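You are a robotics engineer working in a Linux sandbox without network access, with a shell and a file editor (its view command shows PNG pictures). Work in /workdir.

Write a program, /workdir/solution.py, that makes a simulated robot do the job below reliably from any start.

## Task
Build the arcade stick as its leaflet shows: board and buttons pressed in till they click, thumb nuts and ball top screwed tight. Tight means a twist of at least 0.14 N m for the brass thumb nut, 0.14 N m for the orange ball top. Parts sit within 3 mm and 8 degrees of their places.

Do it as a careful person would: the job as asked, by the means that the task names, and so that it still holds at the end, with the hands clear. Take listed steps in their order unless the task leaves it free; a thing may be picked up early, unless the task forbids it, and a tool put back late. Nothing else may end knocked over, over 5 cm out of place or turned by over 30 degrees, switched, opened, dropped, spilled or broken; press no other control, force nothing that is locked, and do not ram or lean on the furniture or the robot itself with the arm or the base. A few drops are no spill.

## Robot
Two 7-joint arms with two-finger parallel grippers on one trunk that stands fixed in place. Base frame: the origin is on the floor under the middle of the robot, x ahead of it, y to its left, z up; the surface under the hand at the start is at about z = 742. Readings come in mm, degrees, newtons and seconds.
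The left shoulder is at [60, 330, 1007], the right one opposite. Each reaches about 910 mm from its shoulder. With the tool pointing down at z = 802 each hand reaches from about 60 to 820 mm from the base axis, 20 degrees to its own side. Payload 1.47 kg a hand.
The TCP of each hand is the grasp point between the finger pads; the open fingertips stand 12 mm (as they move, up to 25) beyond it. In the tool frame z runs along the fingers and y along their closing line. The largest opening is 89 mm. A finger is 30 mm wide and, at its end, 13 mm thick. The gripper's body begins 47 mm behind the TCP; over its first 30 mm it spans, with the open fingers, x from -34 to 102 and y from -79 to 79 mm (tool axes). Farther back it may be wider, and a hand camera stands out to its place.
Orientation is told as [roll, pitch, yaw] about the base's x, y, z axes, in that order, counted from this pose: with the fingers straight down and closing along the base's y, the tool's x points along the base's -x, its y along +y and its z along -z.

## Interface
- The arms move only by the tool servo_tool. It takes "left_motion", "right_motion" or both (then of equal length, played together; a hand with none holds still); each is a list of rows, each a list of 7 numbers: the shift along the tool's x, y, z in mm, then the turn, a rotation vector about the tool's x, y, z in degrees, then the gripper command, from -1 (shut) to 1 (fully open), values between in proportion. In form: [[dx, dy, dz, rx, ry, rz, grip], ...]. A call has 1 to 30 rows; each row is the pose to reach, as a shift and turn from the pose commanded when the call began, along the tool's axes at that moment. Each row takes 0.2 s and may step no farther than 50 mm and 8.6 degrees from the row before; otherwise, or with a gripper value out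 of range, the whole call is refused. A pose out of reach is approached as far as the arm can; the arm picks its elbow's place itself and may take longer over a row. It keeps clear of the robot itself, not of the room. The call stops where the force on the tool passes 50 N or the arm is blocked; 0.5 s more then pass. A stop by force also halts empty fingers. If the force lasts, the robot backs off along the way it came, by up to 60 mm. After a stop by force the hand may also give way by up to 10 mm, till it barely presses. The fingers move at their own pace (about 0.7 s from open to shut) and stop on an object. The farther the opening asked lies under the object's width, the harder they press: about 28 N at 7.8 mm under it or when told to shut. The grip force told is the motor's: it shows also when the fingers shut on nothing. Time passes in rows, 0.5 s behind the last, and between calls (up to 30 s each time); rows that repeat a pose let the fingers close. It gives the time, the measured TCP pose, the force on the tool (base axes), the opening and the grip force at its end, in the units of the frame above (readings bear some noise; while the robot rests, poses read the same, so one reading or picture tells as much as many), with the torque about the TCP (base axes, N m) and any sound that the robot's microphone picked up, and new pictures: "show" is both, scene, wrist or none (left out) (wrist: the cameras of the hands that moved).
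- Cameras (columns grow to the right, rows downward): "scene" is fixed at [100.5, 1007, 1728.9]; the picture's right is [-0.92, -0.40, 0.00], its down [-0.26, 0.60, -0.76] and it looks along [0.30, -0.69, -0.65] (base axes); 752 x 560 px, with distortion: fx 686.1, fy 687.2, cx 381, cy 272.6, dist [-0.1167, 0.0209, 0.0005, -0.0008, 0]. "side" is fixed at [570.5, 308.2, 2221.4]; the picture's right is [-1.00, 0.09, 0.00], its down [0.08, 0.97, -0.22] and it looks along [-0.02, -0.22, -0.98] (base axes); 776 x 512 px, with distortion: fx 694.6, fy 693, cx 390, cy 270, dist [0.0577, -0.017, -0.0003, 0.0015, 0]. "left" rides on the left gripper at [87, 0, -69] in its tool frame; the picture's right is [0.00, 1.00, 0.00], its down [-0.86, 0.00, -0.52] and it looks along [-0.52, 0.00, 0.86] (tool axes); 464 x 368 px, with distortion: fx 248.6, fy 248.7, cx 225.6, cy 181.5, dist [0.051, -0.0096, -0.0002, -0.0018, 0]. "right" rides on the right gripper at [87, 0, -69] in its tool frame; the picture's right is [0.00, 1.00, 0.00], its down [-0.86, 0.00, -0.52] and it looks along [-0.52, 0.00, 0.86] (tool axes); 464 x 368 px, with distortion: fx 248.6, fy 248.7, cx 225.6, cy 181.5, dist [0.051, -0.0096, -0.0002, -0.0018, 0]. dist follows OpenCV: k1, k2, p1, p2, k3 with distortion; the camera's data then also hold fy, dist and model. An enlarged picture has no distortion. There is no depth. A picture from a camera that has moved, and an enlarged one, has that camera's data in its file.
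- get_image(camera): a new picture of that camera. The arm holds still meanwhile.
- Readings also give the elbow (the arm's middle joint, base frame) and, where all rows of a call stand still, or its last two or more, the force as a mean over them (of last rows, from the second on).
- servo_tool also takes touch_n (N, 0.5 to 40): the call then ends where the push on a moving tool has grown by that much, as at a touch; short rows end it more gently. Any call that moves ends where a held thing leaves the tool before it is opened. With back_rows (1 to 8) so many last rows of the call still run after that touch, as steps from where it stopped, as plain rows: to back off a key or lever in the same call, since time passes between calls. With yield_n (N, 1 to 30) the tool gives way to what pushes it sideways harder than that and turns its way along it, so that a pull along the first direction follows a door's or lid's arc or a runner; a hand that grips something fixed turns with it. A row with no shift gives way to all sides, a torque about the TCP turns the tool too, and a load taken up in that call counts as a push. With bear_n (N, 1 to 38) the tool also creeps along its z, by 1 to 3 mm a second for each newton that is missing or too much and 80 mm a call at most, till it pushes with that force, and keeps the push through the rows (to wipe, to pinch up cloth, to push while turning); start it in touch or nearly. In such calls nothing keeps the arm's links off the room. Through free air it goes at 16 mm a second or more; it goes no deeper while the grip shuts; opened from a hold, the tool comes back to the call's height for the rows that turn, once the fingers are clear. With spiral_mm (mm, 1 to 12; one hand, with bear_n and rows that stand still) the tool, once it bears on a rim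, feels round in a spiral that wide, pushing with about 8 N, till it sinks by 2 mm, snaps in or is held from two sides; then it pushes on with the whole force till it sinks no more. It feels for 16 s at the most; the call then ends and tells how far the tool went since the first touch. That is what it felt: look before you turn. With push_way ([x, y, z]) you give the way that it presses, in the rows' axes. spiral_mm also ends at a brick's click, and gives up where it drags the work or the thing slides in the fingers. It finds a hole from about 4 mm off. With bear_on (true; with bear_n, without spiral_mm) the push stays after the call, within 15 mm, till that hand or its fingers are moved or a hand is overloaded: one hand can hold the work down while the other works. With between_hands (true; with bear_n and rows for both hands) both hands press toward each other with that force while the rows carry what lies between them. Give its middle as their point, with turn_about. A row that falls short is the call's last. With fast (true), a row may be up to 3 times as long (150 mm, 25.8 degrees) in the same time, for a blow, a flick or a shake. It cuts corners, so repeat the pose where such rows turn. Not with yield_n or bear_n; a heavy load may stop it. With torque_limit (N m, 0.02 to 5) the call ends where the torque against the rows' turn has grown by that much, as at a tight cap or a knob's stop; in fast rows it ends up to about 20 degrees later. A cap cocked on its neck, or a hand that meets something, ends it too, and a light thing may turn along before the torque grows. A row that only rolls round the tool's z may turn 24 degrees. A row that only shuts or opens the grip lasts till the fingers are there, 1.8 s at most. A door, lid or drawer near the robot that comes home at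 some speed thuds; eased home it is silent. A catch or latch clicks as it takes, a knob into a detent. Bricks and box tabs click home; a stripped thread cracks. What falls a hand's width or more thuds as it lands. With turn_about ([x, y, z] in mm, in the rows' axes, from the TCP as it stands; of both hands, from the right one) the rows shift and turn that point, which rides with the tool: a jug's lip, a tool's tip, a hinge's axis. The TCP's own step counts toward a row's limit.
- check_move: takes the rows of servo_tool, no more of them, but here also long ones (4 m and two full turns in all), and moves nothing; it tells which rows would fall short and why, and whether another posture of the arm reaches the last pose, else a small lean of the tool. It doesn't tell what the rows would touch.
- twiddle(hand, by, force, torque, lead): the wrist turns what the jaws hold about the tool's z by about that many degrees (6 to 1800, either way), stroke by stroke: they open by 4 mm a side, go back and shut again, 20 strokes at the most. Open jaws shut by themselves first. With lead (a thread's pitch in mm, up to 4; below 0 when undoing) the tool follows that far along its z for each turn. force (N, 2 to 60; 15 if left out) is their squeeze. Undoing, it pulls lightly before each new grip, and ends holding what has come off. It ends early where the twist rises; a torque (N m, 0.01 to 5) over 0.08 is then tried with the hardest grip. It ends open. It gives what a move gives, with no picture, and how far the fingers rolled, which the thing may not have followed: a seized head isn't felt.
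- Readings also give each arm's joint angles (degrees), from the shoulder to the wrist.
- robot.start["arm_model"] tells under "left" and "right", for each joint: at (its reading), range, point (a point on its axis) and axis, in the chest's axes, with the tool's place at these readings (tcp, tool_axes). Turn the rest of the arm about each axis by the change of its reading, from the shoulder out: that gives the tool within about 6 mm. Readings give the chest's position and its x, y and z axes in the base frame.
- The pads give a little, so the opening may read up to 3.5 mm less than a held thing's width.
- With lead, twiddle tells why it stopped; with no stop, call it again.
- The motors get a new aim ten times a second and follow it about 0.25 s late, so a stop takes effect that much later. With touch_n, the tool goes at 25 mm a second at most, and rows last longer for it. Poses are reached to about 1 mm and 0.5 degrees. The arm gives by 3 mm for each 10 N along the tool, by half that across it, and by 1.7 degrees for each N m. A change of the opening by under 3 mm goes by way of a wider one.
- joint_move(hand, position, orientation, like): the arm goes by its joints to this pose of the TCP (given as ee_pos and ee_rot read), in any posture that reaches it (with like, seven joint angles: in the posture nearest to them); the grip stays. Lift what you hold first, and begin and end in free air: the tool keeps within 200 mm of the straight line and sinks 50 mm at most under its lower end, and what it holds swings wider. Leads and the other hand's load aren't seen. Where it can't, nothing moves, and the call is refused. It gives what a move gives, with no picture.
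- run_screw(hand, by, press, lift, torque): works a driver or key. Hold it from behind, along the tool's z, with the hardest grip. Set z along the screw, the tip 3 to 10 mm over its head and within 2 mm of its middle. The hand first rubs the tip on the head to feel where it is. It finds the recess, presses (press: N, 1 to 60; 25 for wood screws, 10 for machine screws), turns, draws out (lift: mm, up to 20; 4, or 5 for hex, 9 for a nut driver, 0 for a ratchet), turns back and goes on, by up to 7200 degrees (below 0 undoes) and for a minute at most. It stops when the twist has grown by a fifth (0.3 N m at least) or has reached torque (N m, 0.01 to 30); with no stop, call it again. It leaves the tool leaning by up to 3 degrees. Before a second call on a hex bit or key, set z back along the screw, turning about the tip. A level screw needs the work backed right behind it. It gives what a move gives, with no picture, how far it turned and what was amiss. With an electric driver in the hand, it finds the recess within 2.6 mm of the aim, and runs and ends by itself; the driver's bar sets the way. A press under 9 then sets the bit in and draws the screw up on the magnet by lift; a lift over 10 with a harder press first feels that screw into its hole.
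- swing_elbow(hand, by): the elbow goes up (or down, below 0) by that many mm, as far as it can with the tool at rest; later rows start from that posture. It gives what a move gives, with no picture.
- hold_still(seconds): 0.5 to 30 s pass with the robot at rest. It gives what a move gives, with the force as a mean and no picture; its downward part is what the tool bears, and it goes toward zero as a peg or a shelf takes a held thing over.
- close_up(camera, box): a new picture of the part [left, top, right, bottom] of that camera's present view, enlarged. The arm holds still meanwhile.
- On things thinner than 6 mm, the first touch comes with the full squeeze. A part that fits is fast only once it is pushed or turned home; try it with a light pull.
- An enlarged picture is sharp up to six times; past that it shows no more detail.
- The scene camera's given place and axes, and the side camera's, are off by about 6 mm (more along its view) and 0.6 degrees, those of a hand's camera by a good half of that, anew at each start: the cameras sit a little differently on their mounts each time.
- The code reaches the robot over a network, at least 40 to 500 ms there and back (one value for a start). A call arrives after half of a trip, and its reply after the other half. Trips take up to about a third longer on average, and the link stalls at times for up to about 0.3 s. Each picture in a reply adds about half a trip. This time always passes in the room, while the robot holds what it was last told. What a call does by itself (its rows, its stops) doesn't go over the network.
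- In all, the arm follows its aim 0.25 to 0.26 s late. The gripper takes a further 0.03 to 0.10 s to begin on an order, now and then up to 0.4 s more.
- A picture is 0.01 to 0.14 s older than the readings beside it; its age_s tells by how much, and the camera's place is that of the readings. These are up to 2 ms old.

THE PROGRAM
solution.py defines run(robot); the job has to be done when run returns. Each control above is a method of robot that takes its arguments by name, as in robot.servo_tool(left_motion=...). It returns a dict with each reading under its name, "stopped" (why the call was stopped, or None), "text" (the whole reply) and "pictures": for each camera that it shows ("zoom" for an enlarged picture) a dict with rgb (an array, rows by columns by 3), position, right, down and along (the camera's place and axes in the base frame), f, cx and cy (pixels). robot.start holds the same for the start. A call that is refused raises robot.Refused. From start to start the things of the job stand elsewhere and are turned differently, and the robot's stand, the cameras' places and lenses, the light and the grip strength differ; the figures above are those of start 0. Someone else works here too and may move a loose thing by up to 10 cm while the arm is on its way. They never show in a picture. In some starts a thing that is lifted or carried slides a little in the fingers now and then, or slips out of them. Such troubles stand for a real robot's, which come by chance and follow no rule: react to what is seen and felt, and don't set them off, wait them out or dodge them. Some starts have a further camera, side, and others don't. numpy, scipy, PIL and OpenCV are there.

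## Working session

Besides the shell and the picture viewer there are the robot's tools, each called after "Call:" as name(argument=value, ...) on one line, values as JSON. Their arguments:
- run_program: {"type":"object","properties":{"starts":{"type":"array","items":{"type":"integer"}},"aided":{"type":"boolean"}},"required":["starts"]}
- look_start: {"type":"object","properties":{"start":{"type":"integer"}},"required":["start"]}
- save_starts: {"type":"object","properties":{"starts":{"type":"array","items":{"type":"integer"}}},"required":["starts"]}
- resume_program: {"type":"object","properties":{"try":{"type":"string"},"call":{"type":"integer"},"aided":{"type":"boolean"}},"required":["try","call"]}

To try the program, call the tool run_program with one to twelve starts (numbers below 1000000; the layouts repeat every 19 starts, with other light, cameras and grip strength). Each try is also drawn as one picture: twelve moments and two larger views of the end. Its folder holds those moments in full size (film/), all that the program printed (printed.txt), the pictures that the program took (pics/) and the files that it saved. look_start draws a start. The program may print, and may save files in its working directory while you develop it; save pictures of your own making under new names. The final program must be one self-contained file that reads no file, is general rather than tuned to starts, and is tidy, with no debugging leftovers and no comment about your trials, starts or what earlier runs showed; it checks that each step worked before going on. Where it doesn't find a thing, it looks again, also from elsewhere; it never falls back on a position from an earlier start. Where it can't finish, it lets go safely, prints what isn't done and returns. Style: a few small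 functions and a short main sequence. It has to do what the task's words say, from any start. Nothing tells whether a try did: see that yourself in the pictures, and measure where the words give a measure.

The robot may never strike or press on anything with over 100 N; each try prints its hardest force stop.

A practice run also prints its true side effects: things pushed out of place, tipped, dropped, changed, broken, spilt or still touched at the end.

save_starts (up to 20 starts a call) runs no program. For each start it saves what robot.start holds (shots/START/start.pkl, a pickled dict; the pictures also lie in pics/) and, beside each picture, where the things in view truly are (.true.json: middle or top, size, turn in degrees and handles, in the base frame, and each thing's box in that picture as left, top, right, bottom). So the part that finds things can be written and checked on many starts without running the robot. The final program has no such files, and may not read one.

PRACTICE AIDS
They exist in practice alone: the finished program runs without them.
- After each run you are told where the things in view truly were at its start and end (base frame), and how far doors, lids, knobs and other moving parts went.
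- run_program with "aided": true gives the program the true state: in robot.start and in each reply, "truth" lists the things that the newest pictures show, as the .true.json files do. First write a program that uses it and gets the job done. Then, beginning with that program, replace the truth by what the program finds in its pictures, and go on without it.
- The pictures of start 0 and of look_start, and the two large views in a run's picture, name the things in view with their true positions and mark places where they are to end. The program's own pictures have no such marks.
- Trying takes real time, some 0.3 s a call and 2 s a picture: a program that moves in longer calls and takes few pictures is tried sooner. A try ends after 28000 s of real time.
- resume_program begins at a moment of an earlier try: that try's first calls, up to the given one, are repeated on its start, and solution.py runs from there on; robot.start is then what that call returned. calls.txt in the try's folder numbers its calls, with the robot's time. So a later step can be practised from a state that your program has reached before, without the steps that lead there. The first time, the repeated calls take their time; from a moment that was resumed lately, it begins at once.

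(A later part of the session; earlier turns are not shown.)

```bash
cd /workdir && cat src/f_*.py
```

```text
# ---------------------------------------------------------------- grasps

@dataclass(eq=False)
class Grasp:
    part: Part
    tool: np.ndarray
    width: float
    held: np.ndarray               # the part's pose in the tool's frame

    def tool_for(self, pose):
        return pose @ inv(self.held)

    @property
    def pitch(self):
        """The tool's pitch at which the part is upright."""
        return np.degrees(np.arctan2(self.held[0, 2], -self.held[2, 2]))


def above_table(tool, width, points=()):
    """How far the fingertips, or the lowest of the points, are above the table."""
    corners = carry(tool, [(x, 0, fingertip(width)) for x in (-15, 15)])
    return np.vstack([corners, *points])[:, 2].min() - TABLE


def panel_grasps(pose, pitch=45, depth=8):
    """The fingers are too wide for the holes, but with the tool pitched a corner of each goes into one."""
    for a, b in combinations(np.array(HOLES["red"] + HOLES["yellow"]), 2):
        width = norm(b - a) - 2 * np.sqrt(15 ** 2 - depth ** 2)
        for flip in (-90, 90):
            tool = tool_pose(0 * UP, np.degrees(np.arctan2(*(b - a)[::-1])) + flip, pitch)
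            tool = centred(tool, (-15, 0, fingertip(width)), np.r_[(a + b) / 2, 3 - depth])
            yield Grasp(PANEL, pose @ tool, width, inv(tool))


def grasps(part, pose):
    """The ways to take the part: from above or with a lean, and always square to its axis."""
    turns = np.arange(0, 360, part.period or 15)
    if not part.period and 10 < tilt_of(pose) < 170:
        turns = np.degrees(np.arctan2(pose[2, 1], pose[2, 0])) + np.array([0, 180])
    for turn, (across, width), pitch in product(turns, part.grips, (-20, -10, 0, 10, 20, 30)):
        jaws = pose @ upright(0 * UP, turn + across)
        if abs(jaws[2, 1]) < 0.4:
            tool = tool_pose(0 * UP, heading_of(jaws), pitch)
            tool = centred(tool, (fingertip(width) - part.bite) * UP, carry(pose, part.band * UP))
            tool = raised(tool, max(0, -above_table(tool, width) + 0.8 * (part.bite > 4)))
            yield Grasp(part, tool, width, inv(tool) @ pose @ upright(0 * UP, turn))


def is_seated(part, pose, seat):
    """Whether the part is in its place, or needs only to be pressed or screwed home."""
    offset = inv(seat) @ pose
    turned = part.period and abs(wrap(yaw_of(offset), part.period)) > 4
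    slack = part.depths[1] + 1 if part.crown or part.lead else 2.5
    return norm(offset[:2, 3]) < (8 if part is PANEL else 2.8) and offset[2, 3] < slack and tilt_of(offset) < 8 and not turned


# ---------------------------------------------------------------- the job

class Job:
    def __init__(self, robot):
        self.rig = Rig(robot)
        self.arms = [Arm(self.rig, "left"), Arm(self.rig, "right")]
        self.arm = self.bench = self.case = self.grasp = None
        self.surveys, self.matches, self.missed, self.done = 0, [], [], []
        self.last_seen, self.visited = None, []         # the present part's pose, and the poses tried for it

    @property
    def covered(self):
        return any(part is PANEL for part, _ in self.done)

    def on_case(self, point):
        return CASE_ROOM.contains(carry(inv(self.case), point))

    def use(self, arm):
        for other in self.arms:
            if other is not arm:
                other.park()
        self.arm = arm
        return arm

    def go_to_best(self, options):
        """Of the options (cost, arm, poses to visit, label), starts on the best that can be done; gives its label."""
        now = {arm: arm.pose for arm in self.arms}

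        def rating(option):
            cost, arm, poses, _ = option
            effort = norm((poses[0] - now[arm])[:3, 3]) + abs(arm.winding(poses[0]) - arm.winding(now[arm]))
            repeats = sum(other is arm and norm((poses[0] - pose)[:3] * (1, 1, 1, 0.03)) < 0.6 for other, pose in self.visited)
            return cost + effort / 25 + 40 * repeats + arm.strain(poses[0]) + arm.strain(poses[-1])

        rated = sorted(((rating(option), option) for option in options), key=lambda pair: pair[0])
        for total, (cost, arm, poses, label) in rated[:40]:
            if total < np.inf and self.use(arm).can_visit(*poses):
                self.visited.append((arm, poses[0]))
                arm.travel(poses[0], **{"touch_n": 12} if cost > 200 else {})
                return label
        raise Setback("no hand can get there")

    # Finding things

    def scan(self):
        """Views of the whole bench, each time from other places."""
        views, aside = [], (0, 60, -40)[self.surveys % 3]
        stops = [(390, 450), (390, 250), (390, 50), (560, 50), (560, 250), (560, 450)]
        for arm in self.arms:
            self.use(arm).set_opening(0)
            for winding, route in [(38, stops), (200, stops[::-1])]:
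                for x, y in route:
                    tcp = np.array([x, arm.side * (y + aside), TABLE + 245])
                    arm.move(*arm.route(arm.pose, arm.wound(tcp, winding)))
                    views.append(arm.look())
        self.surveys += 1
        return views

    def survey(self):
        """Maps the bench, and notes where the case is and where the parts that are left may be."""
        views = self.scan()
        if self.bench is None:
            panel = Scan(views).search(PANEL, resting(PANEL, [STAND], [0]), 1)[0][0]
            for arm in self.arms[::-1]:
                panel = self.use(arm).calibrate(panel)
        scan = Scan(views)
        self.bench, self.matches = Bench(scan.heights()), []
        if self.case is None:
            part, level = (PANEL, RIM) if self.covered else (CASE, 0)
            self.locate_case(raised(scan.search(part, resting(part, [level], [0]), 1)[0][0], -level))
        for part, count in Counter(part for part, _ in STEPS[len(self.done):]).items():
            lid = (LID,) * self.covered
            poses = resting(part, part.levels + lid, [0]) + resting(part, (0, *lid), (40, 90, 180) * part.tumbles)
            matches = [self.weigh(part, *match) for match in scan.search(part, poses, 9 if part is NUT else 5)]
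            self.matches += matches
            for match in sorted(matches, key=lambda match: -match.score)[:count]:
                self.bench.stamp(part, match.pose)
        self.bench.stamp(CASE, self.case)
        self.bench.stamp(LEVER, self.case @ frame(STEPS[0][1]))

    def weigh(self, part, pose, score):
        """A match counts for less among other things, and for nothing where its like is already built in."""
        match = Match(part, pose, score)
        if not self.on_case(match.middle):
            match.score *= 0.6 + 0.4 * self.bench.bareness(match.middle, part.radius + 12)
        if any(other is part and match.is_near(carry(self.case, place)) for other, place in self.done):
            match.score = 0
        return match

    def rating(self, match):
        """Low where the part was missed before or another one matches better; high near where it was last seen."""
        doubts = [other for other in self.matches if other.score > match.score]
        doubts += [other for other in self.missed if other.part is match.part]
        hint = self.last_seen is not None and match.is_near(self.last_seen[:3, 3], 120)
        return match.score * 0.6 ** sum(match.is_near(other.middle) for other in doubts) * (1.4 if hint else 1)

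    def find(self, part):
        """Looks closely at the likeliest places of the part till it is there; gives its pose."""
        likely = sorted((match for match in self.matches if match.part is part), key=self.rating, reverse=True)[:3]
        for match in [match for match in likely if self.rating(match) > 0.65 * self.rating(likely[0])]:
            self.matches.remove(match)
            with suppress(NotThere):
                return self.inspect(part, match.pose)
        raise Setback(f"no {part.name} is in sight")

    def inspect(self, part, guess):
        """Looks closely from two sides; gives the part's pose near the guess."""
        middle, views = carry(guess, part.middle), []
        for _ in range(2):
            options = []
            for arm in self.arms:
                tools = [arm.facing(middle, 225 + 0.7 * part.radius, *turn) for turn in product(ANY_TURN, (0, -20, 20))]
                tools = [tool for tool in tools if all((tool @ arm.mount)[:3, 2] @ view.camera[:3, 2] < 0.89 for view in views)]
                options += [(crowding + 180 - tilt_of(tool), arm, [tool], None)
                            for tool, crowding in zip(tools, self.bench.crowding(tools, 89, middle))]
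                arm.set_opening(89)
            self.go_to_best(options)
            views.append(self.arm.look_at(part, guess))
        on_lid = self.covered and part is not PANEL and self.on_case(middle)
        pose, quality = identify(views, part, guess, (TABLE + LID) * on_lid)
        if quality < part.match:
            self.missed.append(Match(part, guess, 0))
            raise NotThere(f"the {part.name} isn't where it was expected")
        return pose

    def locate_case(self, guess):
        part, level = (PANEL, RIM) if self.covered else (CASE, 0)
        self.case = None
        self.case = raised(self.inspect(part, raised(guess, level)), -level)

    def follow_lid(self):
        """Sees where the covered case is now, from where the hand stands."""
        lid, quality = track(self.arm.look(), PANEL, raised(self.case, RIM))
        self.case = raised(lid, -RIM) if quality > PANEL.match else None
        if self.case is None:
            raise Setback("the case has moved")

    # Taking and carrying

    def take(self, part, pose, goals):
        """Picks the part up; tells whether the grasp lets it go straight to one of the goals."""
        self.bench.clear(part, pose)
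        ways, gap = (list(panel_grasps(pose)), 8) if part is PANEL else (list(grasps(part, pose)), 14)
        costs = self.bench.crowding([way.tool for way in ways], [way.width + gap for way in ways], carry(pose, part.middle))
        options = []
        for (grasp, cost), arm in product(zip(ways, costs), self.arms):
            path = [raised(grasp.tool, 45), grasp.tool]
            if part is PANEL or abs(grasp.pitch) < 5:
                ends = sorted((grasp.tool_for(self.case @ goal) for goal in goals), key=arm.strain)
                options += [(cost, arm, [*path, end], (grasp, True)) for end in ends[:2]]
            if part is not PANEL:
                detour = 60 + 1.5 * max(0, abs(grasp.pitch - 20) - 40) + 180 - tilt_of(grasp.tool)
                options.append((cost + detour, arm, path, (grasp, False)))
        grasp, direct = self.go_to_best(options)
        self.arm.work_fingers(grasp.width + gap)
        seen, quality = track(self.arm.look_at(part, pose), part, pose)
        if quality < 0.8 * part.match:
            raise Setback(f"the {part.name} has moved")
        self.close_on(grasp, (seen - pose)[:3, 3])
        return direct

    def close_on(self, grasp, shift):
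        arm, part, tool = self.arm, grasp.part, nudged(grasp.tool, shift)
        arm.settle(raised(tool, part.bite + min(12, part.height - part.band) + 4), 1.0)
        if arm.lower(tool, 4) > part.bite:
            raise Setback(f"something is in the way of the fingers at the {part.name}")
        if self.rig.reply["stopped"]:
            arm.move(raised(arm.pose, max(0, fingertip(grasp.width) - fingertip(arm.opening))))
        arm.work_fingers(0)
        self.grasp, grasp.held = grasp, inv(arm.pose) @ tool @ grasp.held
        arm.move(raised(arm.pose, 30), step=10)
        self.check_grasp()

    def check_grasp(self):
        """Makes sure that the part is still in the fingers, and sees how it sits there."""
        arm, part, guess = self.arm, self.grasp.part, self.arm.pose @ self.grasp.held
        if arm.opening < 3:
            raise Setback(f"the {part.name} has slipped out")
        view = arm.look_at(part, guess)
        level, free = track(view, part, guess), best_fit([view], part, [guess], 0)
        slid = abs(free[0] - level[0])[2, 3] > 1.6 or norm(turn_of(free[0] @ inv(level[0]))) > 2
        pose, quality = free if slid and free[1] > level[1] or part is PANEL else level
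        if quality < 0.7 * part.match:
            raise Setback(f"the {part.name} isn't held as it should be")
        self.grasp.held = inv(arm.pose) @ pose

    def set_down(self):
        """Stands the held part, as upright as can be, on a free spot that both hands reach; gives its pose."""
        arm, grasp, part = self.arm, self.grasp, self.grasp.part
        room = CELL * cv2.distanceTransform(np.uint8(self.bench.heights == 0), cv2.DIST_L2, 5)[::10, ::10].ravel()
        spots = GRID[::10, ::10].reshape(-1, 3)
        costs = 2 * (part.radius + 35 - room).clip(0) + norm(spots - (500, 0, TABLE), axis=1) / 8
        options = []
        for k in costs.argsort()[:12]:
            tools = [tool_pose(spots[k], yaw, np.clip(grasp.pitch, -20, 60)) for yaw in ANY_TURN]
            tools = [centred(tool, carry(grasp.held, part.middle), spots[k]) for tool in tools]
            height = above_table(tools[0], arm.opening, part.shape.hull(tools[0] @ grasp.held))
            tools = [raised(tool, 0.5 - height) for tool in tools]
            options += [(costs[k] + crowding, arm, [raised(tool, 15), tool], tool)
                        for tool, crowding in zip(tools, self.bench.crowding(tools, arm.opening + 10, spots[k]))]
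        arm.lower(self.go_to_best(options), 4)
        pose = arm.pose @ grasp.held
        if tilt_of(pose) < 30:
            pose = upright((*carry(pose, part.middle)[:2], TABLE), yaw_of(pose))
        return self.release(pose)

    def release(self, pose):
        self.arm.let_go()
        self.grasp, self.last_seen = None, pose
        return pose

    # Putting together

    def insert(self, goals):
        """Brings the held part to one of the goals, which are poses in the case's frame, and lets it go there."""
        arm, grasp, part = self.arm, self.grasp, self.grasp.part
        entry, caught, free = part.depths
        tools = [grasp.tool_for(self.case @ goal) for goal in goals]
        goal = self.go_to_best([(0, arm, [raised(tool, entry + 15), tool], goal) for tool, goal in zip(tools, goals)])
        self.rig.clicked = False
        for tries_left in (2, 1, 0):
            if self.covered:
                self.follow_lid()
            self.check_grasp()
            tool = grasp.tool_for(self.case @ goal)
            if part is not PANEL and tilt_of(tool) < 165:
                raise Setback(f"the {part.name} has turned in the fingers")
            arm.settle(raised(tool, entry + 2), 0.4)
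            if arm.feel_in(raised(tool, free), caught - free) or self.rig.clicked or not tries_left:
                break
            arm.move(raised(arm.pose, 15), step=5)
        self.release(self.case @ goal)
        if self.covered:
            self.follow_lid()
        elif part is not PANEL:
            self.locate_case(self.case)
        return raised(self.case @ goal, 1.5 * bool(part.crown) + 4 * bool(part.lead))

    def press(self, part, seat):
        """Presses the part home with shut fingers till it clicks."""
        tcp = carry(seat, (part.crown + fingertip(0)) * UP)
        tools = [tool_pose(tcp, yaw_of(seat) + turn) for turn in ((0, 180) if part is BOARD else ANY_TURN)]
        for force in (10, 25):
            if not self.rig.clicked:
                for arm in self.arms:
                    arm.set_opening(0)
                tool = self.go_to_best([(0, arm, [raised(tool, 35), tool], tool) for arm, tool in product(self.arms, tools)])
                self.arm.settle(raised(tool, min(part.depths[1], 10) + 3), 1.0)
                self.arm.lower(raised(tool, -8), force)
        if not self.rig.clicked and self.inspect(part, seat)[2, 3] > seat[2, 3] + 0.7:
            raise Setback(f"the {part.name} didn't click")

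    def screw(self, part, pose, seat):
        """Turns the part down its thread till it is seated and tight."""
        tight, width = False, part.grips[0][1]
        for _ in range(4):
            tcp = carry(pose, (part.band - part.bite + 1 + fingertip(width)) * UP)
            tools = [(arm, arm.wound(tcp, 170)) for arm in self.arms]
            tool = self.go_to_best([(0, arm, [raised(tool, 35), tool], tool) for arm, tool in tools])
            arm = self.arm
            arm.set_opening(width + 12)
            arm.settle(raised(tool, part.height), 0.6)
            arm.lower(tool, 5)
            arm.work_fingers(0)
            if tight:
                arm.twiddle(-240, force=40, lead=-part.lead)
                arm.work_fingers(0)
            arm.bear(3)
            tight = arm.tighten(part.lead)
            arm.let_go()
            pose = self.inspect(part, raised(pose, seat[2, 3] - pose[2, 3]))
            if tight and pose[2, 3] < seat[2, 3] + 1.8:
                return
        raise Setback(f"the {part.name} doesn't come tight")

    def mount(self, part, place):
        """Brings a part to its place, if need be by way of the bench, and makes it fast there."""
        for arm in self.arms:
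            if arm.is_twisted:
                arm.park()
        pose = self.find(part)
        for _ in range(6):
            self.last_seen, seat = pose, self.case @ frame(place)
            if is_seated(part, pose, seat):
                return self.fasten(part, pose, seat)
            # The wrist can't give the panel half a turn in one grasp, so then it is first laid crosswise on the case.
            crosswise = part is PANEL and abs(yaw_of(inv(seat) @ pose)) > 130
            goals = CROSSWISE if crosswise else [upright(place, turn) for turn in part.turns]
            pose = self.inspect(part, self.insert(goals) if self.take(part, pose, goals) else self.set_down())
        raise Setback(f"the {part.name} doesn't go into its place")

    def fasten(self, part, pose, seat):
        if part.crown:
            self.press(part, seat)
        if part.lead:
            self.screw(part, pose, seat)
        if part is PANEL:
            self.case = raised(pose, -RIM)

    # Recovering

    def empty_hand(self):
        if self.grasp and self.arm.opening > 3:
            self.set_down()
        elif self.grasp:
            self.grasp, self.last_seen = None, self.arm.pose

    def build_in(self, part, place):
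        """Does one step of the leaflet; after each setback it looks over the bench and tries again."""
        self.rig.clicked, self.last_seen, self.visited = False, None, []
        for tries_left in range(7, -1, -1):
            try:
                self.empty_hand()
                if not self.surveys or tries_left < 7:
                    self.survey()
                self.mount(part, place)
                return self.done.append((part, place))
            except Setback as setback:
                if not tries_left:
                    raise
                print(f"Looking again: {setback}.")

    def withdraw(self):
        for step in (self.empty_hand, *[arm.park for arm in self.arms]):
            with suppress(Setback):
                step()


def run(robot):
    job = Job(robot)
    try:
        for part, place in STEPS:
            job.build_in(part, place)
        print("The arcade stick is built.")
    except Setback as setback:
        print(f"Stopped, since {setback}. Not done: {', '.join(part.name for part, _ in STEPS[len(job.done):])}.")
    job.withdraw()
```

```bash
cd /workdir && cat hooks.py mock.py var1.py offl.py
```

```text
# ======== development hooks
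import time, pickle, traceback, sys
np.set_printoptions(suppress=True,linewidth=200,precision=1)
LOG=open('log.txt','w'); T0=time.time(); NK=[0]; RIG=[None]
def log(*a): print(*a,file=LOG,flush=True)
def P(pose): return f'{pose[:3,3].round(2).tolist()} yaw {yaw_of(pose):.1f} tilt {tilt_of(pose):.1f}'
def extra(r): return ' | '.join(l for l in r['text'].split('\n') if not re.match(r'(left|right)_|chest|t:|(left|right) joints|stops so far',l))
def draw(v,E=None,s=1.0):
    im=np.clip(v.rgb,0,255).astype(np.uint8)
    if E is not None:
      for u,w in v.project(E[:,:3]):
        if abs(u)<3000 and abs(w)<3000: cv2.circle(im,(int(u*16),int(w*16)),12,(255,0,255),-1,cv2.LINE_AA,4)
    return im[...,::-1]
def pack(v): return dict(rgb=cv2.imencode('.png',np.uint8(np.round(v.rgb/v.arm.gains)))[1],f=v.f,centre=v.centre,tool=v.tool,opening=v.opening,arm=v.arm.name,mount=v.arm.mount,gains=v.arm.gains)
def keep(tag,views,part,guess,pose,q,**more):
    NK[0]+=1; name=f'k{NK[0]:03d}_{tag}_{part.name.split()[0]}'
    cv2.imwrite(name+'.jpg',np.hstack([draw(v,placed(pose,v.outline(part.shape,pose))) for v in views]))
    pickle.dump(dict(views=[pack(v) for v in views],part=part.name,guess=guess,pose=pose,q=q,**more),open(name+'.pkl','wb'))
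    log(f'  {name} q {q:.2f} {P(pose)} moved {(pose-guess)[:3,3].round(2).tolist()}')
def _wrap():
    global identify,fit_pose
    ask0,id0,fit0,init0=Rig.ask,identify,fit_pose,Setback.__init__
    def ask(self,control,**a):
        RIG[0]=self; r=ask0(self,control,**a)
        if control=='close_up': return r
        if control=='check_move':
            if 'every row' not in r['text']: log('    check',list(a)[0][:5],r['text'][:230].replace('\n',' '))
            return r
        h=a.get('hand') or list(a)[0].split('_')[0]; who='<'.join(f.name for f in traceback.extract_stack()[-2:-8:-1] if f.name not in('call','play','move','ask'))
        log(f"    t{r['t']:.0f} [{time.time()-T0:.0f}] {h[0]} {who[:34]} {r[h+'_ee_pos']} {r[h+'_ee_rot']} F{r[h+'_force']} o{r[h+'_opening']} j{np.round(r[h+'_joint angles']).astype(int).tolist()} {extra(r)}")
        return r
    Rig.ask=ask
    def identify(views,part,guess,floor):
        pose,q=id0(views,part,guess,floor); keep('id',views,part,guess,pose,q,floor=floor); return pose,q
    def fit_pose(views,part,guess,stiffness,reach,floor=0.0):
        pose,q=fit0(views,part,guess,stiffness,reach,floor); f=sys._getframe(1); who=f.f_code.co_name
        if who=='<listcomp>': who=f.f_back.f_code.co_name
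        if who!='identify':
            if stiffness is LEVEL: keep(who,views,part,guess,pose,q)
            else: log(f'      free {reach} q {q:.2f} {P(pose)} moved {(pose-guess)[:3,3].round(2).tolist()}')
        return pose,q
    def init(self,*a): log('SETBACK',*a); init0(self,*a)
    Setback.__init__=init
    scan0,survey0,mount0,cal0,best0=Job.scan,Job.survey,Job.mount,Arm.calibrate,Job.go_to_best
    def scan(self):
        self.views=scan0(self); NK[0]+=1; self.sname=f'k{NK[0]:03d}_survey'; pickle.dump(dict(views=[pack(v) for v in self.views]),open(self.sname+'0.pkl','wb')); return self.views
    def survey(self):
        try: survey0(self)
        finally:
            if self.bench is not None:
                pickle.dump(dict(mounts={a.name:a.mount for a in self.arms},case=self.case,done=len(self.done)),open(self.sname+'1.pkl','wb'))
                cv2.imwrite(self.sname+'.png',cv2.applyColorMap(np.uint8(np.sqrt(self.bench.heights/300)*255),cv2.COLORMAP_TURBO)[::-1,::-1])
                for part,F in self.found.items(): log(' found',part.name,[(p[:3,3].round().astype(int).tolist(),round(tilt_of(p)),round(float(q),2)) for p,q in F])
    def mount(self,part,place):
        log(f'STEP {len(self.done)} {part.name} {place} t{self.rig.reply["t"]:.0f} [{time.time()-T0:.0f}]'); mount0(self,part,place); log('DONE',part.name,'case',P(self.case))
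    def calibrate(self,panel):
        m=self.mount; log('calibrate',self.name,P(panel)); look0=self.look; V=[]
        self.look=lambda *a:(V.append(look0(*a)),V[-1])[1]
        p=panel
        try: p=cal0(self,panel)
        finally: del self.look; keep('cal',V,PANEL,panel,p,0,mount0=m)
        log('calibrated',P(p),'mount',(inv(m)@self.mount)[:3,3],turn_of(inv(m)@self.mount)); return p
    def best(self,options):
        o=sorted(options,key=lambda o:o[0]); log('   options',sys._getframe(1).f_code.co_name,[(round(float(x[0])),x[1].name[0],round(heading_of(x[2][0])),round(180-tilt_of(x[2][0])),*[y for y in x[3:] if isinstance(y,bool)]) for x in o[:4]]); return best0(self,options)
    Job.scan,Job.survey,Job.mount,Arm.calibrate,Job.go_to_best=scan,survey,mount,calibrate,best
_wrap()
_run=run
def run(robot):
    s=min(range(19),key=lambda k:norm(np.subtract(LAYOUTS[k],robot.start['left_ee_pos']))); log('layout',s)
    variant(s,robot)
    try: _run(robot)
    except Exception: log(traceback.format_exc()); print(traceback.format_exc()[-700:])
def variant(s,robot): pass
import sys,os,glob,pickle,types,copy
s=int(sys.argv[1]); os.makedirs('/tmp/m',exist_ok=True); os.chdir('/tmp/m')
src=open('/workdir/solution.py').read()
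a=src.index('# ======== development hooks')
exec(compile(src[:a],'solution.py','exec'))
fit0,id0=fit_pose,identify
def fit_pose(views,part,guess,*a,**k):
    if sys._getframe(1).f_code.co_name!='<listcomp>': fit0(views,part,guess,*a,**k)
    return guess,0.9
def identify(views,part,guess,floor):
    id0(views,part,guess,floor); return guess,0.9
S=pickle.load(open(f'/workdir/runs/014_start{s}/survey.pkl','rb'))
scan0=Job.scan
def scan(self):
    scan0(self); V=[]
    for d in S['views']:
        if d['box']!=(0,0,1,1): continue
        arm=self.arms[d['arm']=='right']; arm.mount=S['mounts'][d['arm']]
        v=View.__new__(View); v.rgb=np.float32(cv2.imdecode(d['rgb'],1)*arm.gains); v.f,v.centre,v.tool,v.opening,v.arm=d['f'],d['centre'],d['tool'],d['opening'],arm; V.append(v)
    return V
Job.scan=scan
cal0=Arm.calibrate
def cal(self,p):
    m=self.mount
    try: cal0(self,p)
    except Setback: pass
    self.mount=m; return p
Arm.calibrate=cal
exec(compile('\n'*src[:a].count('\n')+src[a:],'solution.py','exec'))
class Robot:
    class Refused(Exception): pass
    def __init__(self):
        self.start=pickle.load(open(f'/workdir/shots/{s}/start.pkl','rb')); self.r={k:v for k,v in self.start.items() if k!='pictures'}
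    def pose(self,h): return tool_pose(self.r[h+'_ee_pos'],*self.r[h+'_ee_rot'][::-1])
    def set(self,h,p):
        self.r=dict(self.r); self.r[h+'_ee_pos']=p[:3,3].round(1).tolist(); self.r[h+'_ee_rot']=Rotation.from_matrix((p@frame(turn=(0,180,0)))[:3,:3]).as_euler('xyz',degrees=True).round(1).tolist()
        arm=[a for a in ARMS if a.name==h][0]; self.r[h+'_joint angles']=[0]*6+[arm.winding(p)-180]
    def servo_tool(self,**k):
        h=list(k)[0].split('_')[0]; rows=np.array(k[h+'_motion']); assert 1<=len(rows)<=30
        import json; json.dumps(k)
        P_=[np.eye(4)]+[frame(r[:3],r[3:6]) for r in rows]
        for a,b in zip(P_,P_[1:]): assert norm((a-b)[:3,3])<=50 and norm(turn_of(inv(a)@b))<=8.6
        self.set(h,self.pose(h)@P_[-1]); self.r[h+'_opening']=max(20,(rows[-1][6]+1)*44.4); self.r['t']+=0.2*len(rows)+0.8; self.r['text']='heard: snap' if k.get('touch_n')==10 else ''
        return self.r
    def check_move(self,**k):
        assert len(list(k.values())[0])<=30; return dict(text='every row is in reach')
    def twiddle(self,**k):
        import json; json.dumps(k); self.r=dict(self.r,text='rose to the torque'); return self.r
    def close_up(self,camera,box):
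        assert 0<=box[0]<box[2]<=464 and 0<=box[1]<box[3]<=368,box
        z=464/(box[2]-box[0]); return dict(text='',pictures={'zoom':dict(rgb=np.random.randint(0,255,(374,464,3),np.uint8),f=248.6*z,cx=(225.6-box[0])*z,cy=(181.5-box[1])*z)})
ARMS=[]; i0=Arm.__init__
def init(self,*a): i0(self,*a); ARMS.append(self)
Arm.__init__=init
run(Robot())
def variant(s,robot):
    global TWIST
    TWIST={17:0.4,2:0.6,15:1.0}.get(s,0.25)
    screw0=Job.screw
    def screw(self,arm,part,pose,seat):
        if len(self.done)==3 or part is BALL: screw0(self,arm,part,pose,seat)
    Job.screw=screw
    n=[0]; survey0=Job.survey
    def survey(self):
        n[0]+=1
        if n[0]>4: raise KeyError('enough')
        survey0(self)
    Job.survey=survey
import os,glob,types,pickle,time,json,sys
for f in sorted(glob.glob('/workdir/src/*.py')): exec(compile(open(f).read(),f,'exec'))
np.set_printoptions(suppress=True,linewidth=180,precision=2)
PARTS={p.name:p for p,_ in STEPS}; PARTS['case']=CASE
def P(pose): return f'{pose[:3,3].round(1).tolist()} yaw {yaw_of(pose):.1f} tilt {tilt_of(pose):.1f}'
def unpack(d,mounts=None):
    v=View.__new__(View); v.rgb=cv2.imdecode(d['rgb'],1); v.f,v.centre,v.tool,v.opening=d['f'],d['centre'],d['tool'],d['opening']
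    v.arm=types.SimpleNamespace(name=d['arm'],mount=mounts[d['arm']] if mounts else d['mount'],gains=np.float32(d["gains"]/min(d["gains"]))); return v
def load(f):
    K=pickle.load(open(f,'rb')); K['views']=[unpack(d) for d in K['views']]; K['part']=PARTS[K['part']]; return K
def survey(f):
    K=pickle.load(open(f.replace('0.pkl','1.pkl'),'rb')); K['views']=[unpack(d,K['mounts']) for d in pickle.load(open(f,'rb'))['views']]; return K
def draw(v,E=None):
    im=v.rgb.copy()
    if E is not None:
      for u,w in v.project(E[:,:3]):
        if abs(u)<3000 and abs(w)<3000: cv2.circle(im,(int(u*16),int(w*16)),12,(255,0,255),-1,cv2.LINE_AA,4)
    return im[...,::-1]
def show(views,part,pose,floor=0): return np.hstack([draw(v,placed(pose,v.outline(part.shape,pose,floor))) for v in views])
def truth(start):
    seen={}
    for f in glob.glob(f'/workdir/shots/{start%19}/pics/*.true.json'):
        for t in json.load(open(f))['things']: seen[(t['name'],tuple(t['centre']))]=t
    out={}
    for k,t in sorted(seen.items()): out.setdefault(t['name'],[]).append(upright([*t['centre'][:2],t['foot_top_z'][0]],t['yaw']))
    return out
NAMES={'thumb nut':'brass thumb nut','red button':'red arcade button','yellow button':'yellow arcade button','green button':'green arcade button','sleeve':'orange shaft sleeve','dust washer':'black dust washer','board':'green encoder board','lever unit':'lever unit','top panel':'top panel','case':'arcade stick case'}
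```

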